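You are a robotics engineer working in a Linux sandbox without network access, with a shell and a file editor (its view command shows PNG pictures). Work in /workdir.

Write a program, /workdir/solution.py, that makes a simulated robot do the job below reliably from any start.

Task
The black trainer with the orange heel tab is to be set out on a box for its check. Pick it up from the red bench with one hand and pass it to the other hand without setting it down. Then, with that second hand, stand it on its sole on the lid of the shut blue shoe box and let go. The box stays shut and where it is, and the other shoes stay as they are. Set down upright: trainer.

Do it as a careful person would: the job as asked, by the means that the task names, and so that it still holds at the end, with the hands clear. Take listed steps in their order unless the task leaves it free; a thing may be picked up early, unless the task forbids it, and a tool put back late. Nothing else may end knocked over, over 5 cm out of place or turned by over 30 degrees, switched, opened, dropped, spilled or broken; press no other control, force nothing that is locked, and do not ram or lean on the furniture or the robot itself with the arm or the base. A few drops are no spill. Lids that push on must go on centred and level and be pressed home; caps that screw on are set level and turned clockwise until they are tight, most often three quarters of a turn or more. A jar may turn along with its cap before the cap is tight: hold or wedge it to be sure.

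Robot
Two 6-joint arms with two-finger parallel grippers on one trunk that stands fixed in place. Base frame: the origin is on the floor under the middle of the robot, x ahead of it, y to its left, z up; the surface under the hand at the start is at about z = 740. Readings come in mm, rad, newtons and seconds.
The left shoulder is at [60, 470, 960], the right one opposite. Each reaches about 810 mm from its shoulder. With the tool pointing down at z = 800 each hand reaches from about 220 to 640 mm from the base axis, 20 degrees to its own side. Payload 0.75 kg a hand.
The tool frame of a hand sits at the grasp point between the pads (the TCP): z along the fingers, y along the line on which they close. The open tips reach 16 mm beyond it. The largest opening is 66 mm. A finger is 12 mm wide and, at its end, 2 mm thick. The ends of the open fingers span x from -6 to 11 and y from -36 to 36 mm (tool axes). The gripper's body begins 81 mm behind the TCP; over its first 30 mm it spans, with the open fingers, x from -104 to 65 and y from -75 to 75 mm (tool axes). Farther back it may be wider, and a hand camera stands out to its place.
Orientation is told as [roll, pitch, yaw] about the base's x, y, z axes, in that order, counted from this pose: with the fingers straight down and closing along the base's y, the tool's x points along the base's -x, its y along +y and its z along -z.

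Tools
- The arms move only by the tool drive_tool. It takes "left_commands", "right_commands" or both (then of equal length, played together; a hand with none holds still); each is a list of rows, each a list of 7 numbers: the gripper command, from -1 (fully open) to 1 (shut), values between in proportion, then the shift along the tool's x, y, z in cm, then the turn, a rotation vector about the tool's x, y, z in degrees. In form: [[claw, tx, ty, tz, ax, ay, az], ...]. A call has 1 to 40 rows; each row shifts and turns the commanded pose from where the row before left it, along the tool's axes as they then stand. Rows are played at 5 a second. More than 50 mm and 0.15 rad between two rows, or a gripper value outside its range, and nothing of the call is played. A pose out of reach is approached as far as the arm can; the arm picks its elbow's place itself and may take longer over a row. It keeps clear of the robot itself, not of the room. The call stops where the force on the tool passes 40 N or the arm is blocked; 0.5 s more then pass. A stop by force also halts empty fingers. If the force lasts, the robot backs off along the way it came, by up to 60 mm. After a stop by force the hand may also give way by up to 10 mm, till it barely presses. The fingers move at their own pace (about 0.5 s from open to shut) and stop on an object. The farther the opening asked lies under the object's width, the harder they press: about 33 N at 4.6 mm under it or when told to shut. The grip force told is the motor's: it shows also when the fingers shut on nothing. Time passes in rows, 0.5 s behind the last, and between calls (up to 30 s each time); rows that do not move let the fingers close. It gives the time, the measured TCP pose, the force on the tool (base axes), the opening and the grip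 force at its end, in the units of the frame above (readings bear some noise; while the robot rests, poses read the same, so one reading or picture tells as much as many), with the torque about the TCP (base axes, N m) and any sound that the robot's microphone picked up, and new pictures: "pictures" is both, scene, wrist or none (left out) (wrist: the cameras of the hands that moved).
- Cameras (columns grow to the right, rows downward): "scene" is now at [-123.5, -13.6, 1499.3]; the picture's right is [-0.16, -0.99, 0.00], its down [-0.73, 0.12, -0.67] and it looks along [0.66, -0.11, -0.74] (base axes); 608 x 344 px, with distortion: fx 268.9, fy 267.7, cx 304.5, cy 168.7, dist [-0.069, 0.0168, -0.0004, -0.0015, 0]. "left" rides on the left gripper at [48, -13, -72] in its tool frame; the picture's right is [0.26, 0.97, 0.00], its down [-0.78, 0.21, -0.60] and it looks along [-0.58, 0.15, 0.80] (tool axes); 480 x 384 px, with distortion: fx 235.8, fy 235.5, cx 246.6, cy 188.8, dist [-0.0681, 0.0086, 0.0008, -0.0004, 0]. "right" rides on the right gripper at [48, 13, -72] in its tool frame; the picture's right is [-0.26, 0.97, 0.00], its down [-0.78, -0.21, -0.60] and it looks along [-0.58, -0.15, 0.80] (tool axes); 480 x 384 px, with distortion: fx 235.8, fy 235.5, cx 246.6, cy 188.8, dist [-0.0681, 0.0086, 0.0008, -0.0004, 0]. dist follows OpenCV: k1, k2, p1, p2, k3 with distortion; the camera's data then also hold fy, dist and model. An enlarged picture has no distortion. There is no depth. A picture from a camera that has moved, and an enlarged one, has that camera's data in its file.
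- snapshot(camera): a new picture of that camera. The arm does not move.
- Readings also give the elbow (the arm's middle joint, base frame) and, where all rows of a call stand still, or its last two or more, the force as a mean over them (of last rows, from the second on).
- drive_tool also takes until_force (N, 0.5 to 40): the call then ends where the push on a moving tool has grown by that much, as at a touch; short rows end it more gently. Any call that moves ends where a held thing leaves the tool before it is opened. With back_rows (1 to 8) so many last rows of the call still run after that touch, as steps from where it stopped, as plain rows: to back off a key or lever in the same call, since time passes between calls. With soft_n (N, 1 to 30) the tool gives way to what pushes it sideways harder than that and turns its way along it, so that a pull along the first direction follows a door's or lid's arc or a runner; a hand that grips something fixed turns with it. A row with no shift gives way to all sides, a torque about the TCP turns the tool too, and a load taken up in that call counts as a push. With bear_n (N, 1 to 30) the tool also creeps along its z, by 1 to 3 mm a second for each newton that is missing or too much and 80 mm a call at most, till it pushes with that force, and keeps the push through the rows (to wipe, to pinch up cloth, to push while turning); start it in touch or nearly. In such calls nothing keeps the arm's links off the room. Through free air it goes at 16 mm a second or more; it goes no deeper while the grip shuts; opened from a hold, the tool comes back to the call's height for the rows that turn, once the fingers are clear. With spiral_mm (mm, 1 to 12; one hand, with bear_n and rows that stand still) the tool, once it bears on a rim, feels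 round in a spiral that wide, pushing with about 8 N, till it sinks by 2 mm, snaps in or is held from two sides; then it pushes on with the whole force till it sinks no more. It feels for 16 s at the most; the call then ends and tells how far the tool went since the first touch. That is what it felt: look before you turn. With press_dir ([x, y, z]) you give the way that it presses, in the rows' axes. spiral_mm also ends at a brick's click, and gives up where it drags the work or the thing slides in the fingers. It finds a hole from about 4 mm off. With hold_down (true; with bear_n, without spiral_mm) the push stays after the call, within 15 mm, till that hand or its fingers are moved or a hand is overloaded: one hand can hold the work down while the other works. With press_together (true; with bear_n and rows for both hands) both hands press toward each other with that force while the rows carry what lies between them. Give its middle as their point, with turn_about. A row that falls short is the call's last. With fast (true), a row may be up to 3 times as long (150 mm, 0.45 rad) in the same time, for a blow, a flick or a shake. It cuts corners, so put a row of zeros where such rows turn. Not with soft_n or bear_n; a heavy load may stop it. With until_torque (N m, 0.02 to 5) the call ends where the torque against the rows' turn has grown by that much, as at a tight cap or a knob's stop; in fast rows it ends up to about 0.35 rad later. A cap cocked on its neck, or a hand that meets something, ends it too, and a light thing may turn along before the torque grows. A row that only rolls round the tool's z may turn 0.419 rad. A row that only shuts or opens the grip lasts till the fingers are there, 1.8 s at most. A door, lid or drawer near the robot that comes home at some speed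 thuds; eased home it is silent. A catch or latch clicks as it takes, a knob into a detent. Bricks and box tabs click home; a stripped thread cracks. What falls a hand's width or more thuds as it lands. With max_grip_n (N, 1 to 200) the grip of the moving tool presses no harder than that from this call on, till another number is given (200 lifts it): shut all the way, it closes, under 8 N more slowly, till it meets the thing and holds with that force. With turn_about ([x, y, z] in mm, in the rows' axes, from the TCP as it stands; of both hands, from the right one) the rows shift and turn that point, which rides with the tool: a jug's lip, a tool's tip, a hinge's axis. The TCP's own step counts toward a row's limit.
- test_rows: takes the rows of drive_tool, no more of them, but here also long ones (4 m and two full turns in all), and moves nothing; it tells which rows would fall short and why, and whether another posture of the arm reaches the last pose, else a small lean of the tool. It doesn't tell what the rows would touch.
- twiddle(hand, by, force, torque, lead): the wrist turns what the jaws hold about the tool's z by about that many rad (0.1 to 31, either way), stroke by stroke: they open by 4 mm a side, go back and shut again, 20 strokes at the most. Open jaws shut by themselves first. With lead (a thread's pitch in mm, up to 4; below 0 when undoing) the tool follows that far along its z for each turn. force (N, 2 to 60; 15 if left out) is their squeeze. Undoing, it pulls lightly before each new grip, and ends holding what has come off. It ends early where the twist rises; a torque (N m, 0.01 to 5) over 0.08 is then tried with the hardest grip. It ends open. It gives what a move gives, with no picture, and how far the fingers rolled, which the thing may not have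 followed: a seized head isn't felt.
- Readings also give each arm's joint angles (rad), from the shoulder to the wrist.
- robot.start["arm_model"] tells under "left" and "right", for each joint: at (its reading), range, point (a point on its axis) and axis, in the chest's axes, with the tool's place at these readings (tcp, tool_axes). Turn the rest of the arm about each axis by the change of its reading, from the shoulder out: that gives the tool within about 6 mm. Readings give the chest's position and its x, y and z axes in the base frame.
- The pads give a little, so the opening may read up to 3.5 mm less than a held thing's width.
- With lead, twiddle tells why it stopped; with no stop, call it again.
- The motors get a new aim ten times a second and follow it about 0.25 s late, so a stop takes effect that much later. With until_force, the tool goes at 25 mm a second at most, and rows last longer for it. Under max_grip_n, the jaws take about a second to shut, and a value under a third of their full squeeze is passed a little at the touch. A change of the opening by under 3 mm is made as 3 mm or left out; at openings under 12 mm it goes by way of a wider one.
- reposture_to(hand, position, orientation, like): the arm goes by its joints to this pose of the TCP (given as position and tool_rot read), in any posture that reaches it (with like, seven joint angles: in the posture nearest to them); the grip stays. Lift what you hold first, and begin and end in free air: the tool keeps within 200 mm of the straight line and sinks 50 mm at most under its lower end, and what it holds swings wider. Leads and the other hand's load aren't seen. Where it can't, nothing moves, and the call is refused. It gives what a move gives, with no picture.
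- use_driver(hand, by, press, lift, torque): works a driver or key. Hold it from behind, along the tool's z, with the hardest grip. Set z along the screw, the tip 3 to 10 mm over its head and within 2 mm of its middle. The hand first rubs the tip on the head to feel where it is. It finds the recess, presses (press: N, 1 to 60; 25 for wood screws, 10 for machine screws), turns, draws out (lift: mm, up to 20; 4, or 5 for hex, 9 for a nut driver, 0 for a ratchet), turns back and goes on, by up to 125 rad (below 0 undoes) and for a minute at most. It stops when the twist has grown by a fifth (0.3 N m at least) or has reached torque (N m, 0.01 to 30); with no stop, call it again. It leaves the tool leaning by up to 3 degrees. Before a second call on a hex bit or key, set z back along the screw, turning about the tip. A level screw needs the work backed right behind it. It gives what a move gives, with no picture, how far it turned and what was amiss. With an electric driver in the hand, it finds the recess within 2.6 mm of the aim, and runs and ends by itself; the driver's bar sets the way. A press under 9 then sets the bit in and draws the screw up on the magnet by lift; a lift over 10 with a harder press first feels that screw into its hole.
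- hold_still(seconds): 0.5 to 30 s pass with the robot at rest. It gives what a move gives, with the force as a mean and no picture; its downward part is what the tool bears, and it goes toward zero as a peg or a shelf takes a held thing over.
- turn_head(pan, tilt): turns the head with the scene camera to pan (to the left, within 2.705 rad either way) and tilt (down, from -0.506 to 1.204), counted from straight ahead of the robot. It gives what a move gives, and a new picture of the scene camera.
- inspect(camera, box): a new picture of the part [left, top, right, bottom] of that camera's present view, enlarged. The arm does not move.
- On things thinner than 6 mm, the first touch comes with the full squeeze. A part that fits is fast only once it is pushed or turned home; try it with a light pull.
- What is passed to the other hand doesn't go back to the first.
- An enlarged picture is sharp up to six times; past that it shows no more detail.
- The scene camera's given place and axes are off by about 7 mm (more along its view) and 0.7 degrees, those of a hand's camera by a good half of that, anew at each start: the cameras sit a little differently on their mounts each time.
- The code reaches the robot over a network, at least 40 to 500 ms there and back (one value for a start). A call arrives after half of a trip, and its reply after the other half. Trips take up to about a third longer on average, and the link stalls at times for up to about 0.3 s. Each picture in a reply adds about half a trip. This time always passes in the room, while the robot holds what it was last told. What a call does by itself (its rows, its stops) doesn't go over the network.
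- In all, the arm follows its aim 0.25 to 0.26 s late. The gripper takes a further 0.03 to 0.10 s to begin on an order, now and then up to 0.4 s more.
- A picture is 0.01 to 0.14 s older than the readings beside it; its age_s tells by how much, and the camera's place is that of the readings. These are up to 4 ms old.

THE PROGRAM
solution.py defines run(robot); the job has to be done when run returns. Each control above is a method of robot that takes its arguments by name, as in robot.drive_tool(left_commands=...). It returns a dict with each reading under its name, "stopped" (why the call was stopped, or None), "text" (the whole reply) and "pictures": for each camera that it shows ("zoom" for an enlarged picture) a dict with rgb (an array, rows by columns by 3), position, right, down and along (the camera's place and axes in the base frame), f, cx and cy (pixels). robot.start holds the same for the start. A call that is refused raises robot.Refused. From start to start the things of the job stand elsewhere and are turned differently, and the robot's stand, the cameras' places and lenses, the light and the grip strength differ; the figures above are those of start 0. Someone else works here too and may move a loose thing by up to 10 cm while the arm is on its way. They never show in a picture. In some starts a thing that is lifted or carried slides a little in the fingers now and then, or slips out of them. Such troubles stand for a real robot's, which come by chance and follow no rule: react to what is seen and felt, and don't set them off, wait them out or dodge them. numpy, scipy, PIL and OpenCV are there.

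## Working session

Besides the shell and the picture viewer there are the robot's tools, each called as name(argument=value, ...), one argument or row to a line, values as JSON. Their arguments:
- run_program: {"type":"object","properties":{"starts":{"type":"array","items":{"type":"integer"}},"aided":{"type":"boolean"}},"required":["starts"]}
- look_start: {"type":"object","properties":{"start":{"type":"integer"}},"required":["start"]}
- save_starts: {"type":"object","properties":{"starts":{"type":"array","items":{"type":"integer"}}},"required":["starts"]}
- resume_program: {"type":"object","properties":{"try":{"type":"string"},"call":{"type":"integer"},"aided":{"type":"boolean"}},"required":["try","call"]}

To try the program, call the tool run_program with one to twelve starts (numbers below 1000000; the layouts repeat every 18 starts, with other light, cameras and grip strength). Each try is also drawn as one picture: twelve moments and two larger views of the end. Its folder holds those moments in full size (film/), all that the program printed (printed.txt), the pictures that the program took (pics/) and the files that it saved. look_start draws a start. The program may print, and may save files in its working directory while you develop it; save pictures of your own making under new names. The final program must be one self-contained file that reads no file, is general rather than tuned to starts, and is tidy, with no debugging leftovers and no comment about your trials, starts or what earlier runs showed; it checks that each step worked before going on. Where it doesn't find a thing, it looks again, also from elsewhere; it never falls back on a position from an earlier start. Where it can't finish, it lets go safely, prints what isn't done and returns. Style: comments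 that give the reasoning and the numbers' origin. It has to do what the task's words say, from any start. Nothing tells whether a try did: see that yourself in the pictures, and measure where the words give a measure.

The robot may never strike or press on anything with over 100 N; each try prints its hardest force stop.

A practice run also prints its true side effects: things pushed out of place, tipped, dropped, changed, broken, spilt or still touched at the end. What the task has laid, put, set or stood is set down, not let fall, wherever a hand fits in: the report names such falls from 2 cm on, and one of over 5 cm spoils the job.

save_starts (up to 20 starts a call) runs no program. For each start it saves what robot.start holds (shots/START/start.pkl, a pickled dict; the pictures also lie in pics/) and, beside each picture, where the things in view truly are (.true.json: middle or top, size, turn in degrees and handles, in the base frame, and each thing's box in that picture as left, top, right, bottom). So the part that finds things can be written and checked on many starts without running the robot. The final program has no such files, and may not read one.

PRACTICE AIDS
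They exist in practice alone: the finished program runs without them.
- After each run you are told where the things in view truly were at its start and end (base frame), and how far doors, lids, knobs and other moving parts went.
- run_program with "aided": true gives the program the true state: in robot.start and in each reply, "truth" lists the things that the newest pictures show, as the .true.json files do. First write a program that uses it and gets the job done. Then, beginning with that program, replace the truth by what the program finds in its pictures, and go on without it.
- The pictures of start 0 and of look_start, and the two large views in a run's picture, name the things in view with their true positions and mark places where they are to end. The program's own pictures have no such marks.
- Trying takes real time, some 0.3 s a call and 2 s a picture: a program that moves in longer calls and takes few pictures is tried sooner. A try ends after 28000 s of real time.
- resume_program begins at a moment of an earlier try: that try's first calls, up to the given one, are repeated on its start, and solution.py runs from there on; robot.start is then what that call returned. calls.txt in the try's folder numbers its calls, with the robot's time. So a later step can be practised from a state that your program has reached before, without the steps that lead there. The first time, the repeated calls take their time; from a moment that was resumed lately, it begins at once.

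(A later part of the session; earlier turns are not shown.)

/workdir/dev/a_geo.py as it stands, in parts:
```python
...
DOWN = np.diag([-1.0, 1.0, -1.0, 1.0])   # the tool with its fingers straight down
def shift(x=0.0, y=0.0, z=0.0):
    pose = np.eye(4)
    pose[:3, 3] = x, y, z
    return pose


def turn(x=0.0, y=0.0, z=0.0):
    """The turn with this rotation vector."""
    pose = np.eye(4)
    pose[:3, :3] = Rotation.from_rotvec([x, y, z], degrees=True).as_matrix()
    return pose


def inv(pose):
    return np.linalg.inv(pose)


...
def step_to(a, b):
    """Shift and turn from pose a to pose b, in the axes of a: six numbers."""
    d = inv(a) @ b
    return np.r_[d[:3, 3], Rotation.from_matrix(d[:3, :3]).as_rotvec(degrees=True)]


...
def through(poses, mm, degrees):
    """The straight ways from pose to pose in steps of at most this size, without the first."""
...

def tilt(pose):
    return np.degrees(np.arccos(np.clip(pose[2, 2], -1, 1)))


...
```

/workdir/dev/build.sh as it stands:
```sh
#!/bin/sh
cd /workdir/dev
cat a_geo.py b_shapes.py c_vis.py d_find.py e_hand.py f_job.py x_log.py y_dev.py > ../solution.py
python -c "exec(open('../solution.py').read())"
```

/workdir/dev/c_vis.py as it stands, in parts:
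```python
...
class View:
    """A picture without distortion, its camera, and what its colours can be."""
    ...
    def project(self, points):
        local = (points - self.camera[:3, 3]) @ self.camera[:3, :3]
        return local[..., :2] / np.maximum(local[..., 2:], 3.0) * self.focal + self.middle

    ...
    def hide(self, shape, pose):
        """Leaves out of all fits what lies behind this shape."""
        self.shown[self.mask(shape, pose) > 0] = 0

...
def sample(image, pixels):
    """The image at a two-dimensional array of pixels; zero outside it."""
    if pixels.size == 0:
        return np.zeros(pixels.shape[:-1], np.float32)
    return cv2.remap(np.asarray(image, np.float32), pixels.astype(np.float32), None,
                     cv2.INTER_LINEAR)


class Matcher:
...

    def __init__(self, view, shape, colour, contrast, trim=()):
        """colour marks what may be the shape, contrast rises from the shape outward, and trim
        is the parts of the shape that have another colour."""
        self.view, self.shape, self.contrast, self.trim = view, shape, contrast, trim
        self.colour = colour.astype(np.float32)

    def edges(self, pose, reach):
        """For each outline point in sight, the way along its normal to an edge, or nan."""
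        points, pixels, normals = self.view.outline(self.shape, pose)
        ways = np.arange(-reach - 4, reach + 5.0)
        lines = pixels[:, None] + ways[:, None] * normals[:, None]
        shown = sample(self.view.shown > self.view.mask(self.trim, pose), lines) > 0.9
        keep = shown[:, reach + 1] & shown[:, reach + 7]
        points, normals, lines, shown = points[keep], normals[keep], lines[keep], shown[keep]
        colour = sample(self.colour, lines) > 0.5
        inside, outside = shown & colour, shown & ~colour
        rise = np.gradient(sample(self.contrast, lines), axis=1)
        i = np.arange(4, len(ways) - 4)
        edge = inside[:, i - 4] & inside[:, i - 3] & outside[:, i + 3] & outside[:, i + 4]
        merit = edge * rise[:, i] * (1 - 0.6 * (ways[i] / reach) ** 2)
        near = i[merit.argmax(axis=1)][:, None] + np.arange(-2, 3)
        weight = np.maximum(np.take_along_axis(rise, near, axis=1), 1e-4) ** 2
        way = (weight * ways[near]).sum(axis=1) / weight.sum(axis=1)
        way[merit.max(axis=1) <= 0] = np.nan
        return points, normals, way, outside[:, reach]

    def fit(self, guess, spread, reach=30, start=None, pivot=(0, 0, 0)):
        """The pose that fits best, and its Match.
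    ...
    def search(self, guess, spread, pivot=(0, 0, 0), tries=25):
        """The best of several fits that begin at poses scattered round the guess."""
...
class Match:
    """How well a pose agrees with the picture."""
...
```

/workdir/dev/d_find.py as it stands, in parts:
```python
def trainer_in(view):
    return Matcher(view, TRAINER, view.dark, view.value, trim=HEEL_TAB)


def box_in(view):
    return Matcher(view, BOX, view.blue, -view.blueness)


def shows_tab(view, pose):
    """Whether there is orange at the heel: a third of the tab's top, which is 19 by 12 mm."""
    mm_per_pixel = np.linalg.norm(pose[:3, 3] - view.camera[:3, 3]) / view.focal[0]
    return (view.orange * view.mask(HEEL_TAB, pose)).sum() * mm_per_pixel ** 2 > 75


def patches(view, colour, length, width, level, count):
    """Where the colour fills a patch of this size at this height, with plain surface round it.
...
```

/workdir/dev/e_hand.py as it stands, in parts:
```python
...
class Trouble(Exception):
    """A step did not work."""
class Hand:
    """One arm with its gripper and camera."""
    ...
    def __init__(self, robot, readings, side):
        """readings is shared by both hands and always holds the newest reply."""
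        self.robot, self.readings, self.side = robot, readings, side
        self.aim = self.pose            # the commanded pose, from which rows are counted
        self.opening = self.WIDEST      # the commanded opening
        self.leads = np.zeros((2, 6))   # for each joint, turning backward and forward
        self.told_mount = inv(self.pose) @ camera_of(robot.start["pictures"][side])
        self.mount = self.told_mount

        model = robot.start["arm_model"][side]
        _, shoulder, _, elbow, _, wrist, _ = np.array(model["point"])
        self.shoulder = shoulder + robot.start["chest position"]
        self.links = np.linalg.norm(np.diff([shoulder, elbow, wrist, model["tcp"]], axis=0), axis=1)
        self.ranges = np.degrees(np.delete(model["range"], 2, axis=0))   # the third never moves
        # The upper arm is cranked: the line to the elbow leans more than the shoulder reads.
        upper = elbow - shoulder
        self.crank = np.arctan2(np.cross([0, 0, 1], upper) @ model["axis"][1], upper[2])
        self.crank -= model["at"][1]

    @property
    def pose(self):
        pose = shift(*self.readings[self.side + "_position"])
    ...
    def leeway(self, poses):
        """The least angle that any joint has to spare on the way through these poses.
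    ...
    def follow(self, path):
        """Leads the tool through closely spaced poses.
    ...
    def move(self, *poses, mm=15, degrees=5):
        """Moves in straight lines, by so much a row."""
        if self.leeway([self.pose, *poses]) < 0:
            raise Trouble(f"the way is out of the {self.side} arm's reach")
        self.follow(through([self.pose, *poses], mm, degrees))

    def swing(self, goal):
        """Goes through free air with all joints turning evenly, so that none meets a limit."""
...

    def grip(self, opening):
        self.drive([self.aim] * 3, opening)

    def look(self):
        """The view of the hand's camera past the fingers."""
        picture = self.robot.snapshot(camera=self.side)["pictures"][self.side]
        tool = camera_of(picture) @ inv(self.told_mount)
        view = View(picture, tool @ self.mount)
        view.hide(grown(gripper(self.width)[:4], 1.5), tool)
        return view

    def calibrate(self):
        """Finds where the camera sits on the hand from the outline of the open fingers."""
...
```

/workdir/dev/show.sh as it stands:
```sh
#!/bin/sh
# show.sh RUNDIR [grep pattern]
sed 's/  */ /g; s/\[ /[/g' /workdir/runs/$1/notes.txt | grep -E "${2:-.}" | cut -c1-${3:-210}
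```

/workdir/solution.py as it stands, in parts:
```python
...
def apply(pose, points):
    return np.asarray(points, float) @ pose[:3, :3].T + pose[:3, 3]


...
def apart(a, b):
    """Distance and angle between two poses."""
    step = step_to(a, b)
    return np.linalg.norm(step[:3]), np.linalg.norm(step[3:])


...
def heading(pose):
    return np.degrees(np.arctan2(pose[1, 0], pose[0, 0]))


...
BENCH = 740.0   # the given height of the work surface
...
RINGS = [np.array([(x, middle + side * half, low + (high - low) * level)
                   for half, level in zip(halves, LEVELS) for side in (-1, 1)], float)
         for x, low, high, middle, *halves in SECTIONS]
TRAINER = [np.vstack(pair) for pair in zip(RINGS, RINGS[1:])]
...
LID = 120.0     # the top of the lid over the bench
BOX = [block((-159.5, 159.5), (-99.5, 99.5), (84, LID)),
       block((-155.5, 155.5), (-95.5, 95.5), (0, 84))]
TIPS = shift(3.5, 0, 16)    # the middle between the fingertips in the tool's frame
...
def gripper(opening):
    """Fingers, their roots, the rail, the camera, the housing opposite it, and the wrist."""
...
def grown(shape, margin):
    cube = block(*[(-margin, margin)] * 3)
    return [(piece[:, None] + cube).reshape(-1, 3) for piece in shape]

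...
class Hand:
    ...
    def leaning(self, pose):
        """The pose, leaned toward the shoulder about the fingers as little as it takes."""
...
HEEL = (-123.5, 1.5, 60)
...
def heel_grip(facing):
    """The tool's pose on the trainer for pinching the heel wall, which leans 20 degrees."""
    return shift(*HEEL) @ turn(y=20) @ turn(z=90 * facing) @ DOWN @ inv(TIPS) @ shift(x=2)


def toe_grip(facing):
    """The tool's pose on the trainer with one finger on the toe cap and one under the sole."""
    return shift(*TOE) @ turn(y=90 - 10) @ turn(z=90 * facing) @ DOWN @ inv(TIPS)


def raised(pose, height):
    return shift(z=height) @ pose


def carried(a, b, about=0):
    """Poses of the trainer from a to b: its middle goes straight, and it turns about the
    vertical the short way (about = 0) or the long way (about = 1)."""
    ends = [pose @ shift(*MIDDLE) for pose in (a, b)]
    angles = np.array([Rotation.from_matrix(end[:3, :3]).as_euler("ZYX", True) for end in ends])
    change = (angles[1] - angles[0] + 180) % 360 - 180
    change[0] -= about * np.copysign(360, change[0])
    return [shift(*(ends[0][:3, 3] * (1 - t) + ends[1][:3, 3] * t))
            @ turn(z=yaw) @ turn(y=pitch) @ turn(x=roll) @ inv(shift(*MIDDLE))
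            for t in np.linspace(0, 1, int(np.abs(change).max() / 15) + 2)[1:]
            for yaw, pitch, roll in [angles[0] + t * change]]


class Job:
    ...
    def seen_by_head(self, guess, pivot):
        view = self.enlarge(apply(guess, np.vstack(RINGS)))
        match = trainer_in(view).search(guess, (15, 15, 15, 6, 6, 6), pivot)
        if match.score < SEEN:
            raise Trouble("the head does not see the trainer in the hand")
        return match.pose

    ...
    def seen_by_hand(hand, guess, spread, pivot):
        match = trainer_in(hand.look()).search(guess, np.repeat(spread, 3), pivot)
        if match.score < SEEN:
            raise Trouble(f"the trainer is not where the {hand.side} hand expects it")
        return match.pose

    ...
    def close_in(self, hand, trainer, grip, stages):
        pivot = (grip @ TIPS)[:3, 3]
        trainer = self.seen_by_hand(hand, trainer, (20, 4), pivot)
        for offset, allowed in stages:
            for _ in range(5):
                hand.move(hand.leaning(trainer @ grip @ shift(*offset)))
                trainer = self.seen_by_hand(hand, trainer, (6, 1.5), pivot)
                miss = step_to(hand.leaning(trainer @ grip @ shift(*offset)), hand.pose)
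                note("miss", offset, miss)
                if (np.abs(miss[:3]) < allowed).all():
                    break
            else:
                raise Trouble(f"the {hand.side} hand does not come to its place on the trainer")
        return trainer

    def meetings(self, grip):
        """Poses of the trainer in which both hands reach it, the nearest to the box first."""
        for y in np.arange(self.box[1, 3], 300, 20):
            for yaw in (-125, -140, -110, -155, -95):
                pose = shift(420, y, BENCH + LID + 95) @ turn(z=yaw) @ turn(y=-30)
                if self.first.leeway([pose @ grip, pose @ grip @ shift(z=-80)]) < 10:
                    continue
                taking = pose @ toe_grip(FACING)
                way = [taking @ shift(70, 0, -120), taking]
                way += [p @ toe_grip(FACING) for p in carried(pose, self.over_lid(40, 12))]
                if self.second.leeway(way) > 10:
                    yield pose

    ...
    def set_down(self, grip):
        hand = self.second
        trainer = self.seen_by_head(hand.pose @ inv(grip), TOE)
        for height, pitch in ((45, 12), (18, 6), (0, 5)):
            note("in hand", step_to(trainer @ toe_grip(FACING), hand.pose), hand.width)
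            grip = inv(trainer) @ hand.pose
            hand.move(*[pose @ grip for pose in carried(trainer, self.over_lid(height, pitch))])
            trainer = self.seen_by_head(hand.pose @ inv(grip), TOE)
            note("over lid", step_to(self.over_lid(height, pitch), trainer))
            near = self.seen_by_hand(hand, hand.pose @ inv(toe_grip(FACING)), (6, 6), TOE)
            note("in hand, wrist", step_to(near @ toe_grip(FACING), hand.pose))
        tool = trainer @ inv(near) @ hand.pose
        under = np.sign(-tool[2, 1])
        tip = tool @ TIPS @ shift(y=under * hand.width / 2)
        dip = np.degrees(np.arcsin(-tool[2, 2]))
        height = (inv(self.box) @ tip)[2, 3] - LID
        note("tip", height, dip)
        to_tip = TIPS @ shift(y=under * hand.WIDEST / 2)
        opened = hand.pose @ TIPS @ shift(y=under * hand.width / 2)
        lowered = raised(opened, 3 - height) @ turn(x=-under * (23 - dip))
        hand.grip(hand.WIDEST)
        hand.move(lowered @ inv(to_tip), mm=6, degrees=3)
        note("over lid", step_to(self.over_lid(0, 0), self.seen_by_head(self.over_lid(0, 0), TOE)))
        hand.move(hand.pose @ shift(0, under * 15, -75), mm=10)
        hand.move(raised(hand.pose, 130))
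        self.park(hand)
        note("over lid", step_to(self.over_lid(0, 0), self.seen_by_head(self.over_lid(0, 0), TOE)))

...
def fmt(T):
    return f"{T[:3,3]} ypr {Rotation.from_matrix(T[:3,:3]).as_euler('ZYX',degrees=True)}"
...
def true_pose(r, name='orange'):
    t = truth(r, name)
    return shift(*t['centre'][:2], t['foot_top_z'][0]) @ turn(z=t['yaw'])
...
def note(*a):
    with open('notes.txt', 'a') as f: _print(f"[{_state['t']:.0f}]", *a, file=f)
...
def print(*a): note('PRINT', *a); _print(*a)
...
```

View /tmp/m.png

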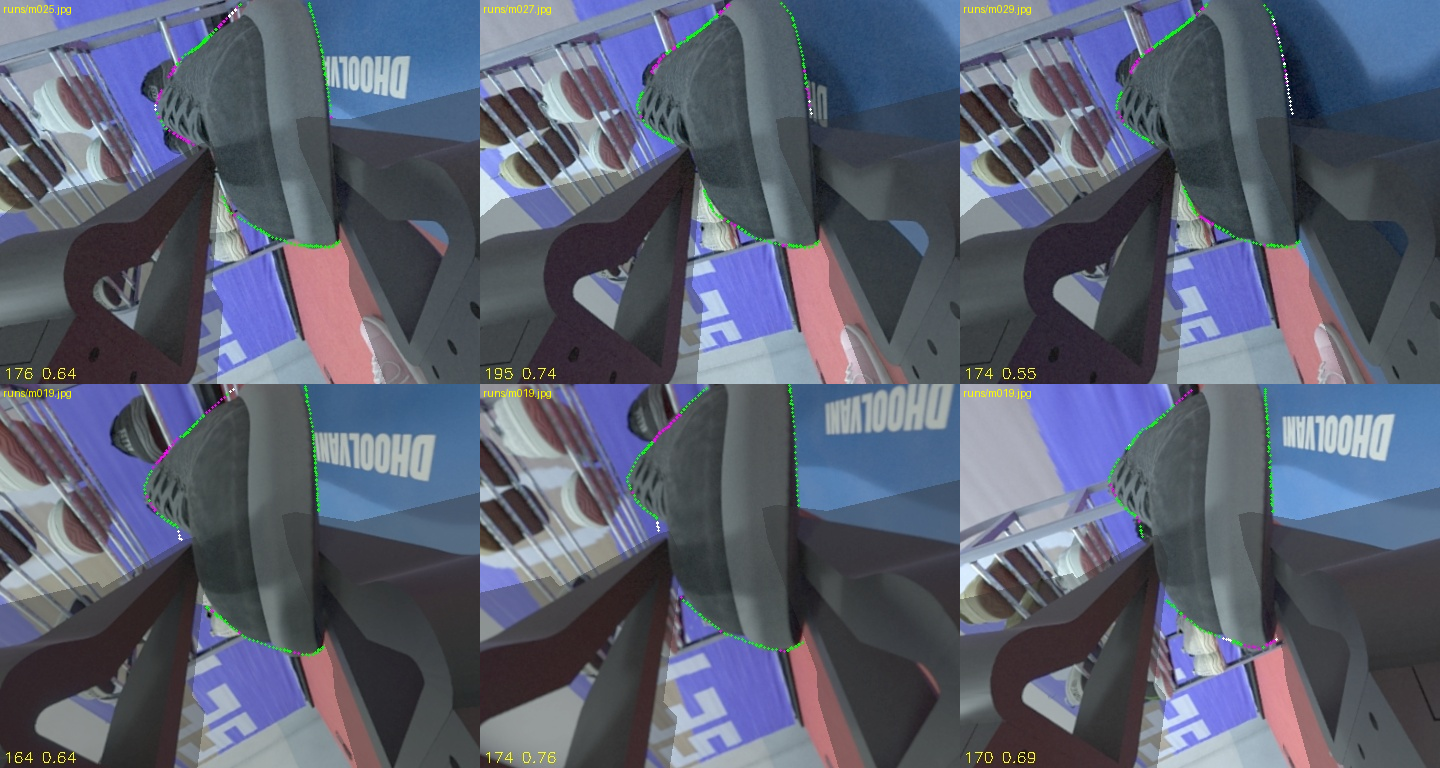

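```bash
cd /workdir && for r in 011_start5 013_start4 013_start1 013_start11 013_start13 013_start0 013_start3; do echo == $r; dev/show.sh $r | grep -E "box|shoe" | grep -E "740.0, 844|box" | grep -vE " -0\.[0-9]+ \[" | cut -c1-190; done
cat > /tmp/t11.py <<'E'
exec(open('../solution.py').read())
import json,glob,time
class Rb: pass
for s in range(18):
    rb=Rb(); rb.start=pickle.load(open(f'../shots/{s}/start.pkl','rb')); J=Job(rb)
    t=[]
    for f in glob.glob(f'../shots/{s}/**/*.true.json',recursive=True):
        x=json.load(open(f)); t+=x if isinstance(x,list) else x['things']
    J.box=raised(true_pose({'truth':t},'box lid'),-84); S=true_pose({'truth':t})
    h=apply(S,HEEL); H=J.first
    g=S@heel_grip(1)
    print(s,J.box[:2,3],S[:2,3],round(heading(S)),'heel',h[:2],'dist',round(np.linalg.norm(h[:2]-H.shoulder[:2])),'lean',round(apart(g,H.leaning(g))[1]), 'R',round(np.linalg.norm(h[:2]-J.second.shoulder[:2])))
print(H.links,H.ranges)
E
cd dev && python /tmp/t11.py
```

```text
== 011_start5
== 013_start4
[12] m003 box 197 0.97 [424.6 -84.9 728.1] ypr [-0.3 0.2 0.2] moved [-0.9 -1.8 -4. 0. -0. -0.3] 
[12] m004 shoe 75 0.13 [430. 320.8 750.9] ypr [68.6 -0.8 -0.3] moved [19.2 -3.7 10.9 -0.3 -0.8 -1.4] ([414.0, 309.0, 792.0], -102.0, 0, [740.0, 844.0])
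[12] m005 shoe 200 0.98 [421. 300.1 741.9] ypr [-102.9 0.9 0.1] moved [3.3 2.3 1.9 0.1 0.9 7.1] ([414.0, 309.0, 792.0], -102.0, 0, [740.0, 844.0])
== 013_start1
[10] m003 box 207 0.99 [460. -20.3 736.9] ypr [0.4 -0.3 -0. ] moved [-3.1 -0.8 0.1 -0. -0.4 -0.1] 
[10] m004 shoe 148 0.92 [532.6 381.8 742.3] ypr [148.7 0.4 -0.3] moved [1.4 -5.6 2.3 -0.3 0.4 -11.3] ([542.0, 379.0, 792.0], 149.0, 0, [740.0, 844.0])
== 013_start11
[8] m003 box 203 0.99 [512.2 -333.1 726.9] ypr [0.1 0.1 -0.1] moved [0.1 -1.9 -3.8 0. -0.3 0.3] 
[8] m005 shoe 207 0.95 [382.5 -11.3 739.3] ypr [-86.6 0.3 0.1] moved [11.3 10.5 -0.7 0.1 0.3 3.4] ([390.0, -12.0, 792.0], -86.0, 0, [740.0, 844.0])
== 013_start13
[10] m003 box 205 1.00 [428.2 -200.2 725.7] ypr [0.2 0.3 0.2] moved [-1.1 -0.7 -3. 0.4 -0. 0. ] 
[10] m004 shoe 176 0.94 [466.1 114.5 738.3] ypr [95.9 0. -0.4] moved [7.9 -15.7 -1.7 -0.4 0. -4.1] ([468.0, 113.0, 792.0], 97.0, 0, [740.0, 844.0])
[35] m009 box 205 1.00 [428.2 -200.2 725.7] ypr [0.2 0.3 0.2] moved [-1.1 -0.7 -3. 0.4 -0. 0. ] 
[35] m010 shoe 173 0.90 [459.1 151. 738.9] ypr [94.8 0.2 -0.4] moved [5.7 -8.2 -1.1 -0.4 0.2 -5.2] ([461.0, 150.0, 792.0], 96.0, 0, [740.0, 844.0])
== 013_start0
[13] m003 box 237 0.98 [494.8 -145.6 733.9] ypr [0. 1.2 -0.6] moved [-3.7 -1.6 -1.6 -0.5 0.8 -0.2] 
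[13] m004 shoe 163 0.95 [399.7 215.3 741.3] ypr [104.4 0.2 0.2] moved [5.6 -6. 1.3 0.2 0.2 -5.6] ([424.0, 211.0, 792.0], 105.0, 0, [740.0, 844.0])
== 013_start3
[11] m003 box 208 1.00 [514. -191.6 746.7] ypr [0.6 -0.6 -0.2] moved [-5.9 0.5 2.4 -0.1 -0.2 -0.2] 
[11] m004 shoe 164 0.98 [364.1 91.9 751. ] ypr [142.2 0.4 0. ] moved [19.7 -2.3 11. 0.1 0.4 -7.8] ([371.0, 83.0, 792.0], 143.0, 0, [740.0, 844.0])
[11] m005 shoe 70 0.09 [383.7 76.2 746. ] ypr [-24.3 -0.1 -0.1] moved [5.1 -1.4 6. -0.1 -0.1 5.7] ([371.0, 83.0, 792.0], 143.0, 0, [740.0, 844.0])
[31] m008 box 203 0.97 [513.9 -191.6 746.5] ypr [0.6 -0.7 -0.2] moved [-6.1 0.5 2.4 -0.2 -0.3 -0.2] 
[31] m009 shoe 164 0.97 [421.3 42.2 751.2] ypr [140. 0.5 0. ] moved [6.9 1.4 11.2 0.1 0.5 -10. ] ([428.0, 33.0, 792.0], 140.0, 0, [740.0, 844.0])
[31] m010 shoe 76 0.15 [440.6 24.3 749. ] ypr [-27.1 -0.2 -0. ] moved [18.8 -7.3 9. -0. -0.2 2.9] ([428.0, 33.0, 792.0], 140.0, 0, [740.0, 844.0])
[34] m011 box 203 0.97 [514. -191.7 746.4] ypr [0.6 -0.7 -0.2] moved [-5.9 0.4 2.3 -0.2 -0.3 -0.2] 
[34] m012 shoe 175 0.98 [420.9 42.2 751.7] ypr [140. 0.4 0.1] moved [0.7 -2.3 11.7 0.1 0.4 -0. ] ([428.0, 33.0, 792.0], 140.0, 0, [740.0, 844.0])
[34] m013 shoe 62 0.09 [438.8 26.3 744.4] ypr [-30.4 -0.1 -0. ] moved [23.2 1.6 4.4 -0. -0.1 9.6] ([428.0, 33.0, 792.0], 140.0, 0, [740.0, 844.0])
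[38] m014 box 204 0.99 [514. -191.6 746.4] ypr [0.6 -0.7 -0.2] moved [-5.9 0.4 2.3 -0.1 -0.3 -0.2] 
[38] m015 shoe 164 0.96 [421.4 42.2 751.2] ypr [140. 0.5 0. ] moved [6.9 1.4 11.2 0.1 0.5 -10. ] ([428.0, 33.0, 792.0], 140.0, 0, [740.0, 844.0])
[38] m016 shoe 78 0.17 [441.7 24.2 748.2] ypr [-26.9 -0.1 -0. ] moved [19.8 -6.8 8.2 -0. -0.1 3.1] ([428.0, 33.0, 792.0], 140.0, 0, [740.0, 844.0])
0 [ 512. -150.] [424. 211.] 105 heel [454.5  91.3] dist 547 lean 0 R 686
1 [460. -24.] [542. 379.] 149 heel [647.1 314.1] dist 608 lean 0 R 980
2 [410. -97.] [485. 216.] -64 heel [432.2 327.7] dist 398 lean 0 R 880
3 [ 511. -200.] [371.  83.] 143 heel [468.7   7.5] dist 617 lean 0 R 629
4 [410. -82.] [414. 309.] -102 heel [441.1 429.5] dist 383 lean 0 R 977
5 [460. -12.] [362. 286.] -44 heel [274.2 372.9] dist 235 lean 0 R 870
6 [510. -61.] [395. 296.] -39 heel [300.  374.9] dist 258 lean 0 R 878
7 [ 403. -150.] [345. 154.] 110 heel [385.8  37.4] dist 541 lean 0 R 603
8 [460. -35.] [396. 370.] -155 heel [508.6 420.8] dist 451 lean 0 R 997
9 [410. -69.] [451. 269.] -46 heel [366.3 358.9] dist 326 lean 0 R 884
10 [ 460. -289.] [392. 139.] 169 heel [512.9 114. ] dist 576 lean 0 R 739
11 [ 510. -333.] [390. -12.] -86 heel [382.9 111.3] dist 483 lean 0 R 665
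12 [ 460. -229.] [357. 158.] 24 heel [243.6 109.1] dist 405 lean 0 R 608
13 [ 420. -200.] [468. 113.] 97 heel [481.6  -9.8] dist 639 lean 0 R 624
14 [460. -42.] [421. 278.] 165 heel [539.9 244.6] dist 530 lean 0 R 861
15 [460. -92.] [371. 234.] -166 heel [491.2 262.4] dist 478 lean 0 R 850
16 [ 440. -150.] [527. 217.] -45 heel [440.7 305.4] dist 415 lean 0 R 864
17 [460. -75.] [381. 280.] -140 heel [476.6 358.2] dist 431 lean 0 R 927
[305.8 300.  199.7] [[-175.  175.]
 [-104.   70.]
 [   2.  178.]
 [-175.  175.]
 [-105.  126.]
 [-175.  175.]]sed: can't read /workdir/runs/011_start5/notes.txt: No such file or directory
```

```bash
cd /workdir/dev && cp f_job.py f_job_v1.py && cp e_hand.py e_hand_v1.py && python - <<'E'
s=open('e_hand.py').read()
s=s.replace('''        self.crank -= model["at"][1]
''','''        self.crank -= model["at"][1]
        self.outward = np.sign(self.shoulder[1])
        self.rest = shift(300, 540 * self.outward, 1090) @ DOWN    # out of the head's view
''')
s=s.replace('''    def grip(self, opening):
''','''    def withdraw(self):
        """Draws the empty hand back along its fingers, up over the shoes and off to its rest."""
        if apart(self.pose, self.rest)[0] > 50:
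            back = self.pose @ shift(z=-np.clip(1150 - self.pose[2, 3], 0, 90))
            self.follow(through([self.pose, self.leaning(back)], 12, 5))
            self.swing(self.rest)

    def grip(self, opening):
''')
open('e_hand.py','w').write(s)
s=open('a_geo.py').read()
s=s.replace('''def inv(pose):''','''def raised(pose, height):
    return shift(z=height) @ pose


def inv(pose):''')
s=s.replace('''def tilt(pose):
    return np.degrees(np.arccos(np.clip(pose[2, 2], -1, 1)))
''','''def standing(pose, level):
    """The pose stood upright at this height."""
    return shift(*pose[:2, 3], level) @ turn(z=heading(pose))
''')
open('a_geo.py','w').write(s)
E
cat > f_job.py <<'E'

# ---------------------------------------------------------------- the job

SEEN = 0.35     # wrong fits score about zero or less, right ones 0.5 to 1

HEEL = (-123.5, 1.5, 60)
TOE = (88, -2.5, 27.5)
MIDDLE = (0, 0, 45)
HEEL_EDGE = (-128, 0, 0)
TOE_END = (139, -5, 20)
HEEL_OPENING = 42


def heel_grip(facing):
    """The tool's pose on the trainer for pinching the heel wall, which leans 20 degrees."""
    return shift(*HEEL) @ turn(y=20) @ turn(z=90 * facing) @ DOWN @ inv(TIPS) @ shift(x=2)


def toe_grip(facing):
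    """The tool's pose on the trainer with one finger on the toe cap and one under the sole."""
    return shift(*TOE) @ turn(y=90 - 10) @ turn(z=90 * facing) @ DOWN @ inv(TIPS)


def pitched(pose, angle, point):
    """The trainer turned toe up about one of its points."""
    return pose @ shift(*point) @ turn(y=-angle) @ inv(shift(*point))


def carried(a, b, about=0):
    """Poses of the trainer from a to b: its middle goes straight, and it turns about the
    vertical the short way (about = 0) or the long way (about = 1)."""
    ends = [pose @ shift(*MIDDLE) for pose in (a, b)]
    angles = np.array([Rotation.from_matrix(end[:3, :3]).as_euler("ZYX", True) for end in ends])
    change = (angles[1] - angles[0] + 180) % 360 - 180
    change[0] -= about * np.copysign(360, change[0])
    return [shift(*(ends[0][:3, 3] * (1 - t) + ends[1][:3, 3] * t))
            @ turn(z=yaw) @ turn(y=pitch) @ turn(x=roll) @ inv(shift(*MIDDLE))
            for t in np.linspace(0, 1, int(np.abs(change).max() / 15) + 2)[1:]
            for yaw, pitch, roll in [angles[0] + t * change]]


class Job:
    def __init__(self, robot):
        self.robot = robot
        self.readings = dict(robot.start)
        self.hands = [Hand(robot, self.readings, side) for side in ("left", "right")]
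        self.first, self.second = self.hands
        self.scene = None       # the head's newest whole view
        self.bench = BENCH      # the bench's height as the head sees it
        self.lid = None         # the middle of the lid's top, its x toward the robot
        self.holder = None      # the hand that has the trainer
        self.grip = None        # that hand's pose in the trainer's frame
        self.passed = False

    # ---- looking

    def head_view(self, picture):
        view = View(picture)
        for hand in self.hands:
            view.hide(grown(gripper(hand.width), 8), hand.pose)
        return view

    def enlarged(self, view, shape, pose, margin=18):
        if view is not self.scene:
            return view
        pixels = view.project(apply(pose, np.vstack(shape)))
        size = view.value.shape[::-1]
        low = np.clip(pixels.min(axis=0) - margin, 0, np.subtract(size, 40))
        high = np.clip(pixels.max(axis=0) + margin, low + 40, size)
        reply = self.robot.inspect(camera="scene", box=[int(edge) for edge in (*low, *high)])
        return self.head_view(reply["pictures"]["zoom"])

    def views(self):
        """The bench as the head sees it, turned three ways, and then as each hand does."""
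        for pan, tilt in ((0, 0.9), (0.3, 1.0), (-0.2, 0.8)):
            reply = self.robot.turn_head(pan=pan, tilt=tilt)
            self.readings.update(reply)
            self.scene = self.head_view(reply["pictures"]["scene"])
            yield self.scene
        for hand in self.hands:
            hand.swing(shift(330, 170 * hand.outward, 1100) @ DOWN)
            view = hand.look()
            hand.swing(hand.rest)
            yield view

    def note_lid(self, box):
        lid = standing(box, self.bench + LID)
        self.lid = lid @ turn(z=180) if lid[0, 0] > 0 else lid

    def find_box(self, view):
        for place in patches(view, view.blue, 400, 270, BENCH + LID / 2, 2):
            match = max((box_in(view).fit(raised(place, BENCH) @ turn(z=angle),
                                          (30, 30, 8, 1, 1, 20))
                         for angle in range(0, 180, 30)), key=Match.worth)
            matcher = box_in(self.enlarged(view, BOX, match.pose))
            match = matcher.search(match.pose, (15, 15, 8, 1, 1, 5), tries=5)
            if match.score > SEEN:
                return match.pose
        return None

    def find_trainer(self, view):
        for level in (BENCH + LID, BENCH) if self.passed else (BENCH, BENCH + LID):
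            for place in patches(view, view.dark, 280, 115, level + 40, 4):
                place = raised(place, level)
                close = self.enlarged(view, grown(TRAINER, 15), place)
                match = max((trainer_in(close).search(place @ turn(z=angle),
                                                      (20, 20, 8, 1, 1, 10), tries=6)
                             for angle in (0, 180)), key=Match.worth)
                if match.score > SEEN and shows_tab(close, match.pose):
                    if view is self.scene:
                        self.bench = BENCH + match.pose[2, 3] - level
                    return match.pose
        return None

    def survey(self):
        """Finds trainer and box, with both hands at rest. Gives the trainer's pose."""
        trainer = box = None
        for view in self.views():
            trainer = self.find_trainer(view) if trainer is None else trainer
            box = self.find_box(view) if box is None else box
            if trainer is not None and box is not None:
                self.note_lid(box)
                return trainer
        raise Trouble(f"the {'box' if box is None else 'trainer'} is not to be seen")

    def seen_by_head(self, guess, pivot):
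        view = self.enlarged(self.scene, TRAINER, guess)
        match = trainer_in(view).search(guess, (15, 15, 15, 6, 6, 6), pivot)
        if match.score < SEEN:
            raise Trouble("the head does not see the trainer in the hand")
        return match.pose

    @staticmethod
    def seen_by_hand(hand, guess, spread, pivot):
        match = trainer_in(hand.look()).search(guess, np.repeat(spread, 3), pivot)
        if match.score < SEEN:
            raise Trouble(f"the trainer is not where the {hand.side} hand expects it")
        return match.pose

    def held(self):
        """Looks how the trainer now sits in the hand. Gives its pose by that arm's readings."""
        hand = self.holder
        pivot = (self.grip @ TIPS)[:3, 3]
        trainer = self.seen_by_hand(hand, hand.pose @ inv(self.grip), (6, 6), pivot)
        note("slide", step_to(trainer @ self.grip, hand.pose), hand.width)
        self.grip = inv(trainer) @ hand.pose
        return trainer

    def check_box(self, trainer):
        """Looks past the trainer whether somebody has moved the box."""
        box = raised(self.lid, -LID)
        view = self.enlarged(self.scene, BOX, box, margin=35)
        view.hide(grown(TRAINER, 8), trainer)
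        match = box_in(view).search(box, (40, 40, 8, 1, 1, 8))
        if match.score < 0:
            raise Trouble("the box is gone from its place")
        if match.score > SEEN:
            self.note_lid(match.pose)

    # ---- planning

    def over_lid(self, height, pitch):
        return pitched(raised(self.lid, height), pitch, HEEL_EDGE)

    def way_to_lid(self, trainer):
        """From the meeting: the heel comes up first, and the trainer goes over the lid."""
        pitch = np.degrees(np.arcsin(trainer[2, 0]))
        level = pitched(trainer, 12 - pitch, TOE)
        return [level] + carried(level, self.over_lid(70, 12))

    def meetings(self, grip):
        """Poses of the trainer in which both hands reach it, the nearest to the box first."""
        side = self.first.outward
        taking = toe_grip(self.second.outward)
        for y, yaw in itertools.product(range(0, 640, 20), (125, 140, 110, 155, 95)):
            pose = shift(390, self.lid[1, 3] + side * y, BENCH + LID + 120)
            pose = pose @ turn(z=-side * yaw) @ turn(y=-30)
            if self.first.leeway([pose @ grip, pose @ grip @ shift(z=-60)]) < 10:
                continue
            way = [p @ taking for p in [pose] + self.way_to_lid(pose)]
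            if self.second.leeway([way[0] @ shift(70, 0, -120)] + way) > 10:
                yield pose

    def goals(self, grip):
        """Where the trainer may be carried by the heel."""
        if not self.passed:
            return itertools.islice(self.meetings(grip), 8)
        return [self.over_lid(70, 0) @ turn(z=yaw) for yaw in (180, 0, 165, 195, 15, -15)]

    def way_by_heel(self, hand, trainer, grip):
        inward = hand.shoulder[:2] - trainer[:2, 3]
        for goal in self.goals(grip):
            for pull, about in itertools.product((0, 40, 80, 120, 160), (0, 1)):
                back = inward * pull / np.linalg.norm(inward)
                back[0] = min(back[0], 440 - trainer[0, 3])
                rise = max(BENCH + LID + 60 - apply(trainer, np.vstack(RINGS))[:, 2].min(), 0)
                lifted = shift(*back, rise) @ trainer
                way = [shift(*back / 3, max(rise - 60, 0)) @ trainer, lifted]
                way += carried(lifted, goal, about)
                if hand.leeway([pose @ grip for pose in [trainer] + way]) > 3:
                    return way
        return None

    # ---- steps

    def close_in(self, hand, trainer, grip, stages):
        pivot = (grip @ TIPS)[:3, 3]
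        trainer = self.seen_by_hand(hand, trainer, (20, 4), pivot)
        for offset, allowed in stages:
            for _ in range(5):
                hand.move(hand.leaning(trainer @ grip @ shift(*offset)))
                trainer = self.seen_by_hand(hand, trainer, (6, 1.5), pivot)
                miss = step_to(hand.leaning(trainer @ grip @ shift(*offset)), hand.pose)
                note("miss", offset, miss)
                if (np.abs(miss[:3]) < allowed).all():
                    break
            else:
                raise Trouble(f"the {hand.side} hand does not come to its place on the trainer")
        return trainer

    def carry(self, way, mm=25):
        self.holder.move(*[pose @ self.grip for pose in way], mm=mm, degrees=7)

    def pick_up(self, hand, trainer):
        grips = [heel_grip(facing) for facing in (1, -1)]
        grips.sort(key=lambda grip: apply(trainer @ grip, np.vstack(gripper(0)))[:, 0].max())
        for grip in grips:
            above, on = (hand.leaning(trainer @ grip @ shift(*at)) for at in ((20, 0, -150), (0, 0, 0)))
            if hand.leeway([above, on]) > 5 and self.way_by_heel(hand, trainer, inv(trainer) @ on):
                break
        else:
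            raise Trouble(f"the trainer is out of the {hand.side} hand's reach")
        hand.opening = HEEL_OPENING
        hand.swing(above)
        trainer = self.close_in(hand, trainer, grip, [
            ((0, 0, -90), (10, 10, 15)), ((0, 0, -50), (3.5, 5, 8)),
            ((0, 0, -24), (3.5, 6, 8)), ((0, 0, 0), (6, 8, 5))])
        hand.grip(0)
        note("heel", hand.width)
        if not 3 < hand.width < 30:
            hand.grip(HEEL_OPENING)
            raise Trouble("the fingers did not shut on the heel")
        self.holder, self.grip = hand, inv(trainer) @ hand.pose
        self.carry([raised(trainer, 40)], mm=12)

    def carry_by_heel(self):
        trainer = self.held()
        way = self.way_by_heel(self.holder, trainer, self.grip)
        if way is None:
            raise Trouble(f"the {self.holder.side} arm has no way to carry the trainer")
        note("goal", fmt(way[-1]))
        self.carry(way)

    def pass_over(self):
        giver, taker = self.first, self.second
        self.carry_by_heel()
        trainer = self.seen_by_head(self.held(), HEEL)
        grip = toe_grip(taker.outward)
        taker.opening = taker.WIDEST
        taker.swing(trainer @ grip @ shift(70, 0, -120))
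        trainer = self.close_in(taker, trainer, grip, [
            ((40, 0, -70), (8, 5, 10)), ((15, 0, -30), (5, 3, 8)), ((0, 0, 0), (5, 4, 5))])
        taker.grip(0)
        note("toe", taker.width)
        if not 30 < taker.width < 60:
            taker.grip(taker.WIDEST)
            raise Trouble("the fingers did not shut on the toe")
        giver.grip(HEEL_OPENING - 6)
        self.holder, self.grip, self.passed = taker, inv(trainer) @ taker.pose, True
        giver.withdraw()

    def set_down(self):
        hand = self.holder
        by_toe = self.grip[0, 3] > 0
        if by_toe:
            self.carry(self.way_to_lid(self.held()), mm=20)
        else:
            self.carry_by_heel()
        pivot, pitch = (TOE, 12) if by_toe else (HEEL, 0)
        for height in (60, 25, -4):
            seen = self.seen_by_head(self.held(), pivot)
            note("over lid", step_to(self.over_lid(0, pitch), seen))
            if height > 0:
                self.check_box(seen)
            goal = self.over_lid(height, pitch)
            if not by_toe:
                goal = goal @ turn(z=heading(inv(goal) @ seen))
            hand.move(goal @ inv(seen) @ hand.pose, mm=12)
        if by_toe:
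            self.release_toe()
        else:
            hand.grip(HEEL_OPENING)
        self.holder = None

    def release_toe(self):
        hand = self.holder
        trainer = self.seen_by_head(self.held(), TOE)
        note("over lid", step_to(self.over_lid(0, 12), trainer))
        tool = trainer @ self.grip          # where the head would see the tool
        to_arm = hand.pose @ inv(tool)
        under = np.sign(-tool[2, 1])
        tip = tool @ TIPS @ shift(y=under * hand.width / 2)
        from_tip = inv(TIPS @ shift(y=under * hand.WIDEST / 2))
        dip = np.degrees(np.arcsin(-tool[2, 2]))
        note("tip", tip[2, 3] - self.lid[2, 3], dip)
        hand.opening = hand.WIDEST
        self.holder = None
        hand.move(to_arm @ tip @ from_tip, mm=5)
        lowered = raised(tip, self.lid[2, 3] - 2 - tip[2, 3]) @ turn(x=-under * (23 - dip))
        hand.move(to_arm @ lowered @ from_tip, mm=6, degrees=3)
        note("lowered", step_to(to_arm @ lowered @ from_tip, hand.pose), self.readings[hand.side + "_force"])
        note("over lid", step_to(self.over_lid(0, 0), self.seen_by_head(self.over_lid(0, 0), TOE)))
        out = hand.pose @ shift(0, under * 15, -45)
        hand.move(out, out @ shift(0, under * 5, -45), mm=10)
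        note("over lid", step_to(self.over_lid(0, 0), self.seen_by_head(self.over_lid(0, 0), TOE)))
        hand.move(raised(hand.pose, 130))
        hand.swing(hand.rest)

    def stands_on_lid(self, trainer):
        x, y, z = (inv(self.lid) @ trainer)[:3, 3]
        return abs(x) < 60 and abs(y) < 50 and abs(z) < 30

    def do(self):
        for hand in self.hands:
            hand.swing(hand.rest)
            hand.calibrate()
        for _ in range(8):
            try:
                if self.holder and self.holder.width < 3:
                    self.holder = None
                for hand in self.hands:
                    if hand is not self.holder:
                        hand.withdraw()
                if not self.holder:
                    trainer = self.survey()
                    if self.passed and self.stands_on_lid(trainer):
                        return True
                    if not self.passed:
                        on_left = trainer[1, 3] > self.lid[1, 3]
                        self.first, self.second = self.hands if on_left else self.hands[::-1]
                    self.pick_up(self.second if self.passed else self.first, trainer)
                if not self.passed:
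                    self.pass_over()
                self.set_down()
            except (Trouble, self.robot.Refused) as trouble:
                print(trouble)
        return False


def run(robot):
    print("done" if Job(robot).do() else "NOT DONE")
E
sed -i 's/return Matcher(view, BOX, view.blue, -view.blueness)/return Matcher(view, BOX, view.blue, -view.blueness, may_cover=view.dark)/' d_find.py
python - <<'E'
s=open('/workdir/dev/c_vis.py').read()
s=s.replace('''    def __init__(self, view, shape, colour, contrast, trim=()):''','''    def __init__(self, view, shape, colour, contrast, trim=(), may_cover=False):''')
s=s.replace('''        self.colour = colour.astype(np.float32)
''','''        self.colour = colour.astype(np.float32)
        self.background = (~(colour | may_cover)).astype(np.float32)
''')
s=s.replace('''        return points, normals, way, outside[:, reach]''','''        astray = shown & (sample(self.background, lines) > 0.5)
        return points, normals, way, astray[:, reach]''')
open('/workdir/dev/c_vis.py','w').write(s)
E
./build.sh
cat > /tmp/t12.py <<'E'
exec(open('../solution.py').read())
import json,glob,time,sys
class Rb: pass
rng=np.random.default_rng(1)
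N=int(sys.argv[1])
for s in range(18):
    rb=Rb(); rb.start=pickle.load(open(f'../shots/{s}/start.pkl','rb')); J=Job(rb)
    t=[]
    for f in glob.glob(f'../shots/{s}/**/*.true.json',recursive=True):
        x=json.load(open(f)); t+=x if isinstance(x,list) else x['things']
    J.note_lid(raised(true_pose({'truth':t},'box lid'),-84)); S0=true_pose({'truth':t}); o=[]; t0=time.time()
    hand=J.first
    for k in range(N):
        a=2*np.pi*k/max(N-1,1)
        S=S0 if k==0 else shift(100*np.cos(a),100*np.sin(a))@S0
        grips = [heel_grip(facing) for facing in (1, -1)]
        grips.sort(key=lambda grip: apply(S @ grip, np.vstack(gripper(0)))[:, 0].max())
        r='NONE'
        for i,grip in enumerate(grips):
            above, on = (hand.leaning(S @ grip @ shift(*at)) for at in ((20, 0, -150), (0, 0, 0)))
            lee=hand.leeway([above, on])
            w=lee>5 and J.way_by_heel(hand, S, inv(S) @ on)
            if w: r=f"{i}:{w[-1][1,3]:.0f}/{heading(w[-1]):.0f}/n{len(w)}"; break
            r+=f"({lee:.0f})"
        o.append(r)
    print(s,J.lid[:2,3],round(heading(S0)),*o,round((time.time()-t0)/N,1))
E
python /tmp/t12.py 9
```

```text
0 [ 512. -150.] 105 0:150/-140/n10 0:150/-140/n10 0:150/-140/n10 0:150/-140/n10 0:150/-140/n10 0:150/-140/n10 0:150/-140/n10 0:150/-140/n10 0:150/-140/n10 0.2
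1 [460. -24.] 149 0:136/-140/n7 0:156/-140/n7 0:136/-140/n7 0:136/-140/n7 0:136/-140/n7 0:136/-140/n7 0:136/-140/n7 0:136/-140/n7 0:136/-140/n7 0.1
2 [410. -97.] -64 0:183/-140/n21 0:183/-140/n21 0:163/-140/n21 0:143/-140/n21 0:143/-140/n21 0:163/-140/n21 0:223/-125/n22 0:223/-125/n22 0:223/-125/n22 0.3
3 [ 511. -200.] 143 0:140/-140/n8 0:140/-140/n8 0:140/-140/n8 0:140/-140/n8 0:140/-140/n8 0:140/-140/n8 0:80/-140/n8 0:60/-140/n8 0:120/-140/n8 0.1
4 [410. -82.] -102 0:178/-140/n24 1:138/-140/n5 1:138/-140/n5 1:138/-140/n5 0:138/-140/n24 0:138/-140/n24 0:158/-140/n24 0:178/-140/n24 1:138/-140/n5 0.3
5 [460. -12.] -44 0:148/-140/n20 0:148/-140/n20 0:148/-140/n20 0:148/-140/n20 0:148/-140/n20 0:148/-140/n20 0:148/-140/n20 0:148/-140/n20 0:148/-140/n20 0.1
6 [510. -61.] -39 0:139/-140/n20 0:139/-140/n20 0:139/-140/n20 0:139/-140/n20 0:139/-140/n20 0:139/-140/n20 0:139/-140/n20 0:159/-140/n20 0:159/-140/n20 0.2
7 [ 403. -150.] 110 0:150/-140/n10 0:150/-140/n10 0:150/-140/n10 0:150/-140/n10 0:150/-140/n10 0:150/-140/n10 0:150/-140/n10 0:150/-140/n10 0:150/-140/n10 0.3
8 [460. -35.] -155 0:145/-140/n5 0:145/-140/n5 0:145/-140/n5 0:145/-140/n5 0:145/-140/n5 0:145/-140/n5 0:145/-140/n5 0:145/-140/n5 0:145/-140/n5 0.1
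9 [410. -69.] -46 0:151/-140/n20 0:151/-140/n20 0:131/-140/n20 0:131/-140/n20 0:131/-140/n20 0:131/-140/n20 0:171/-140/n20 0:191/-140/n20 0:191/-140/n20 0.3
10 [ 460. -289.] 169 0:151/-140/n6 0:151/-140/n6 0:151/-140/n6 0:151/-140/n6 0:151/-140/n6 0:151/-140/n6 0:151/-140/n6 0:91/-140/n6 0:131/-140/n6 0.3
11 [ 510. -333.] -86 1:147/-140/n6 1:147/-140/n6 0:187/-140/n23 0:167/-140/n23 0:187/-140/n23 1:147/-140/n6 1:127/-140/n6 1:87/-140/n6 1:107/-140/n6 0.8
12 [ 460. -229.] 24 0:151/-140/n13 0:151/-140/n13 0:151/-140/n13 0:151/-140/n13 1:131/-140/n16 1:131/-140/n16 0:151/-140/n13 0:151/-140/n13 0:151/-140/n13 0.4
13 [ 420. -200.] 97 0:140/-140/n11 0:140/-140/n11 0:140/-140/n11 0:140/-140/n11 0:140/-140/n11 0:140/-140/n11 0:180/-140/n11 NONE(4)(4) 0:220/-125/n12 0.2
14 [460. -42.] 165 0:138/-140/n6 0:138/-140/n6 0:138/-140/n6 0:138/-140/n6 0:138/-140/n6 0:138/-140/n6 0:138/-140/n6 0:138/-140/n6 0:138/-140/n6 0.2
15 [460. -92.] -166 0:128/-140/n5 0:128/-140/n5 0:128/-140/n5 0:128/-140/n5 0:128/-140/n5 0:128/-140/n5 0:128/-140/n5 0:128/-140/n5 0:128/-140/n5 0.1
16 [ 440. -150.] -45 0:190/-140/n20 0:190/-140/n20 0:170/-140/n20 0:150/-140/n20 0:150/-140/n20 0:170/-140/n20 1:150/-140/n9 1:150/-140/n9 1:150/-140/n9 0.7
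17 [460. -75.] -140 1:145/-140/n5 0:145/-140/n5 0:145/-140/n5 1:145/-140/n5 1:145/-140/n5 1:145/-140/n5 1:145/-140/n5 1:145/-140/n5 0:145/-140/n5 0.2
```

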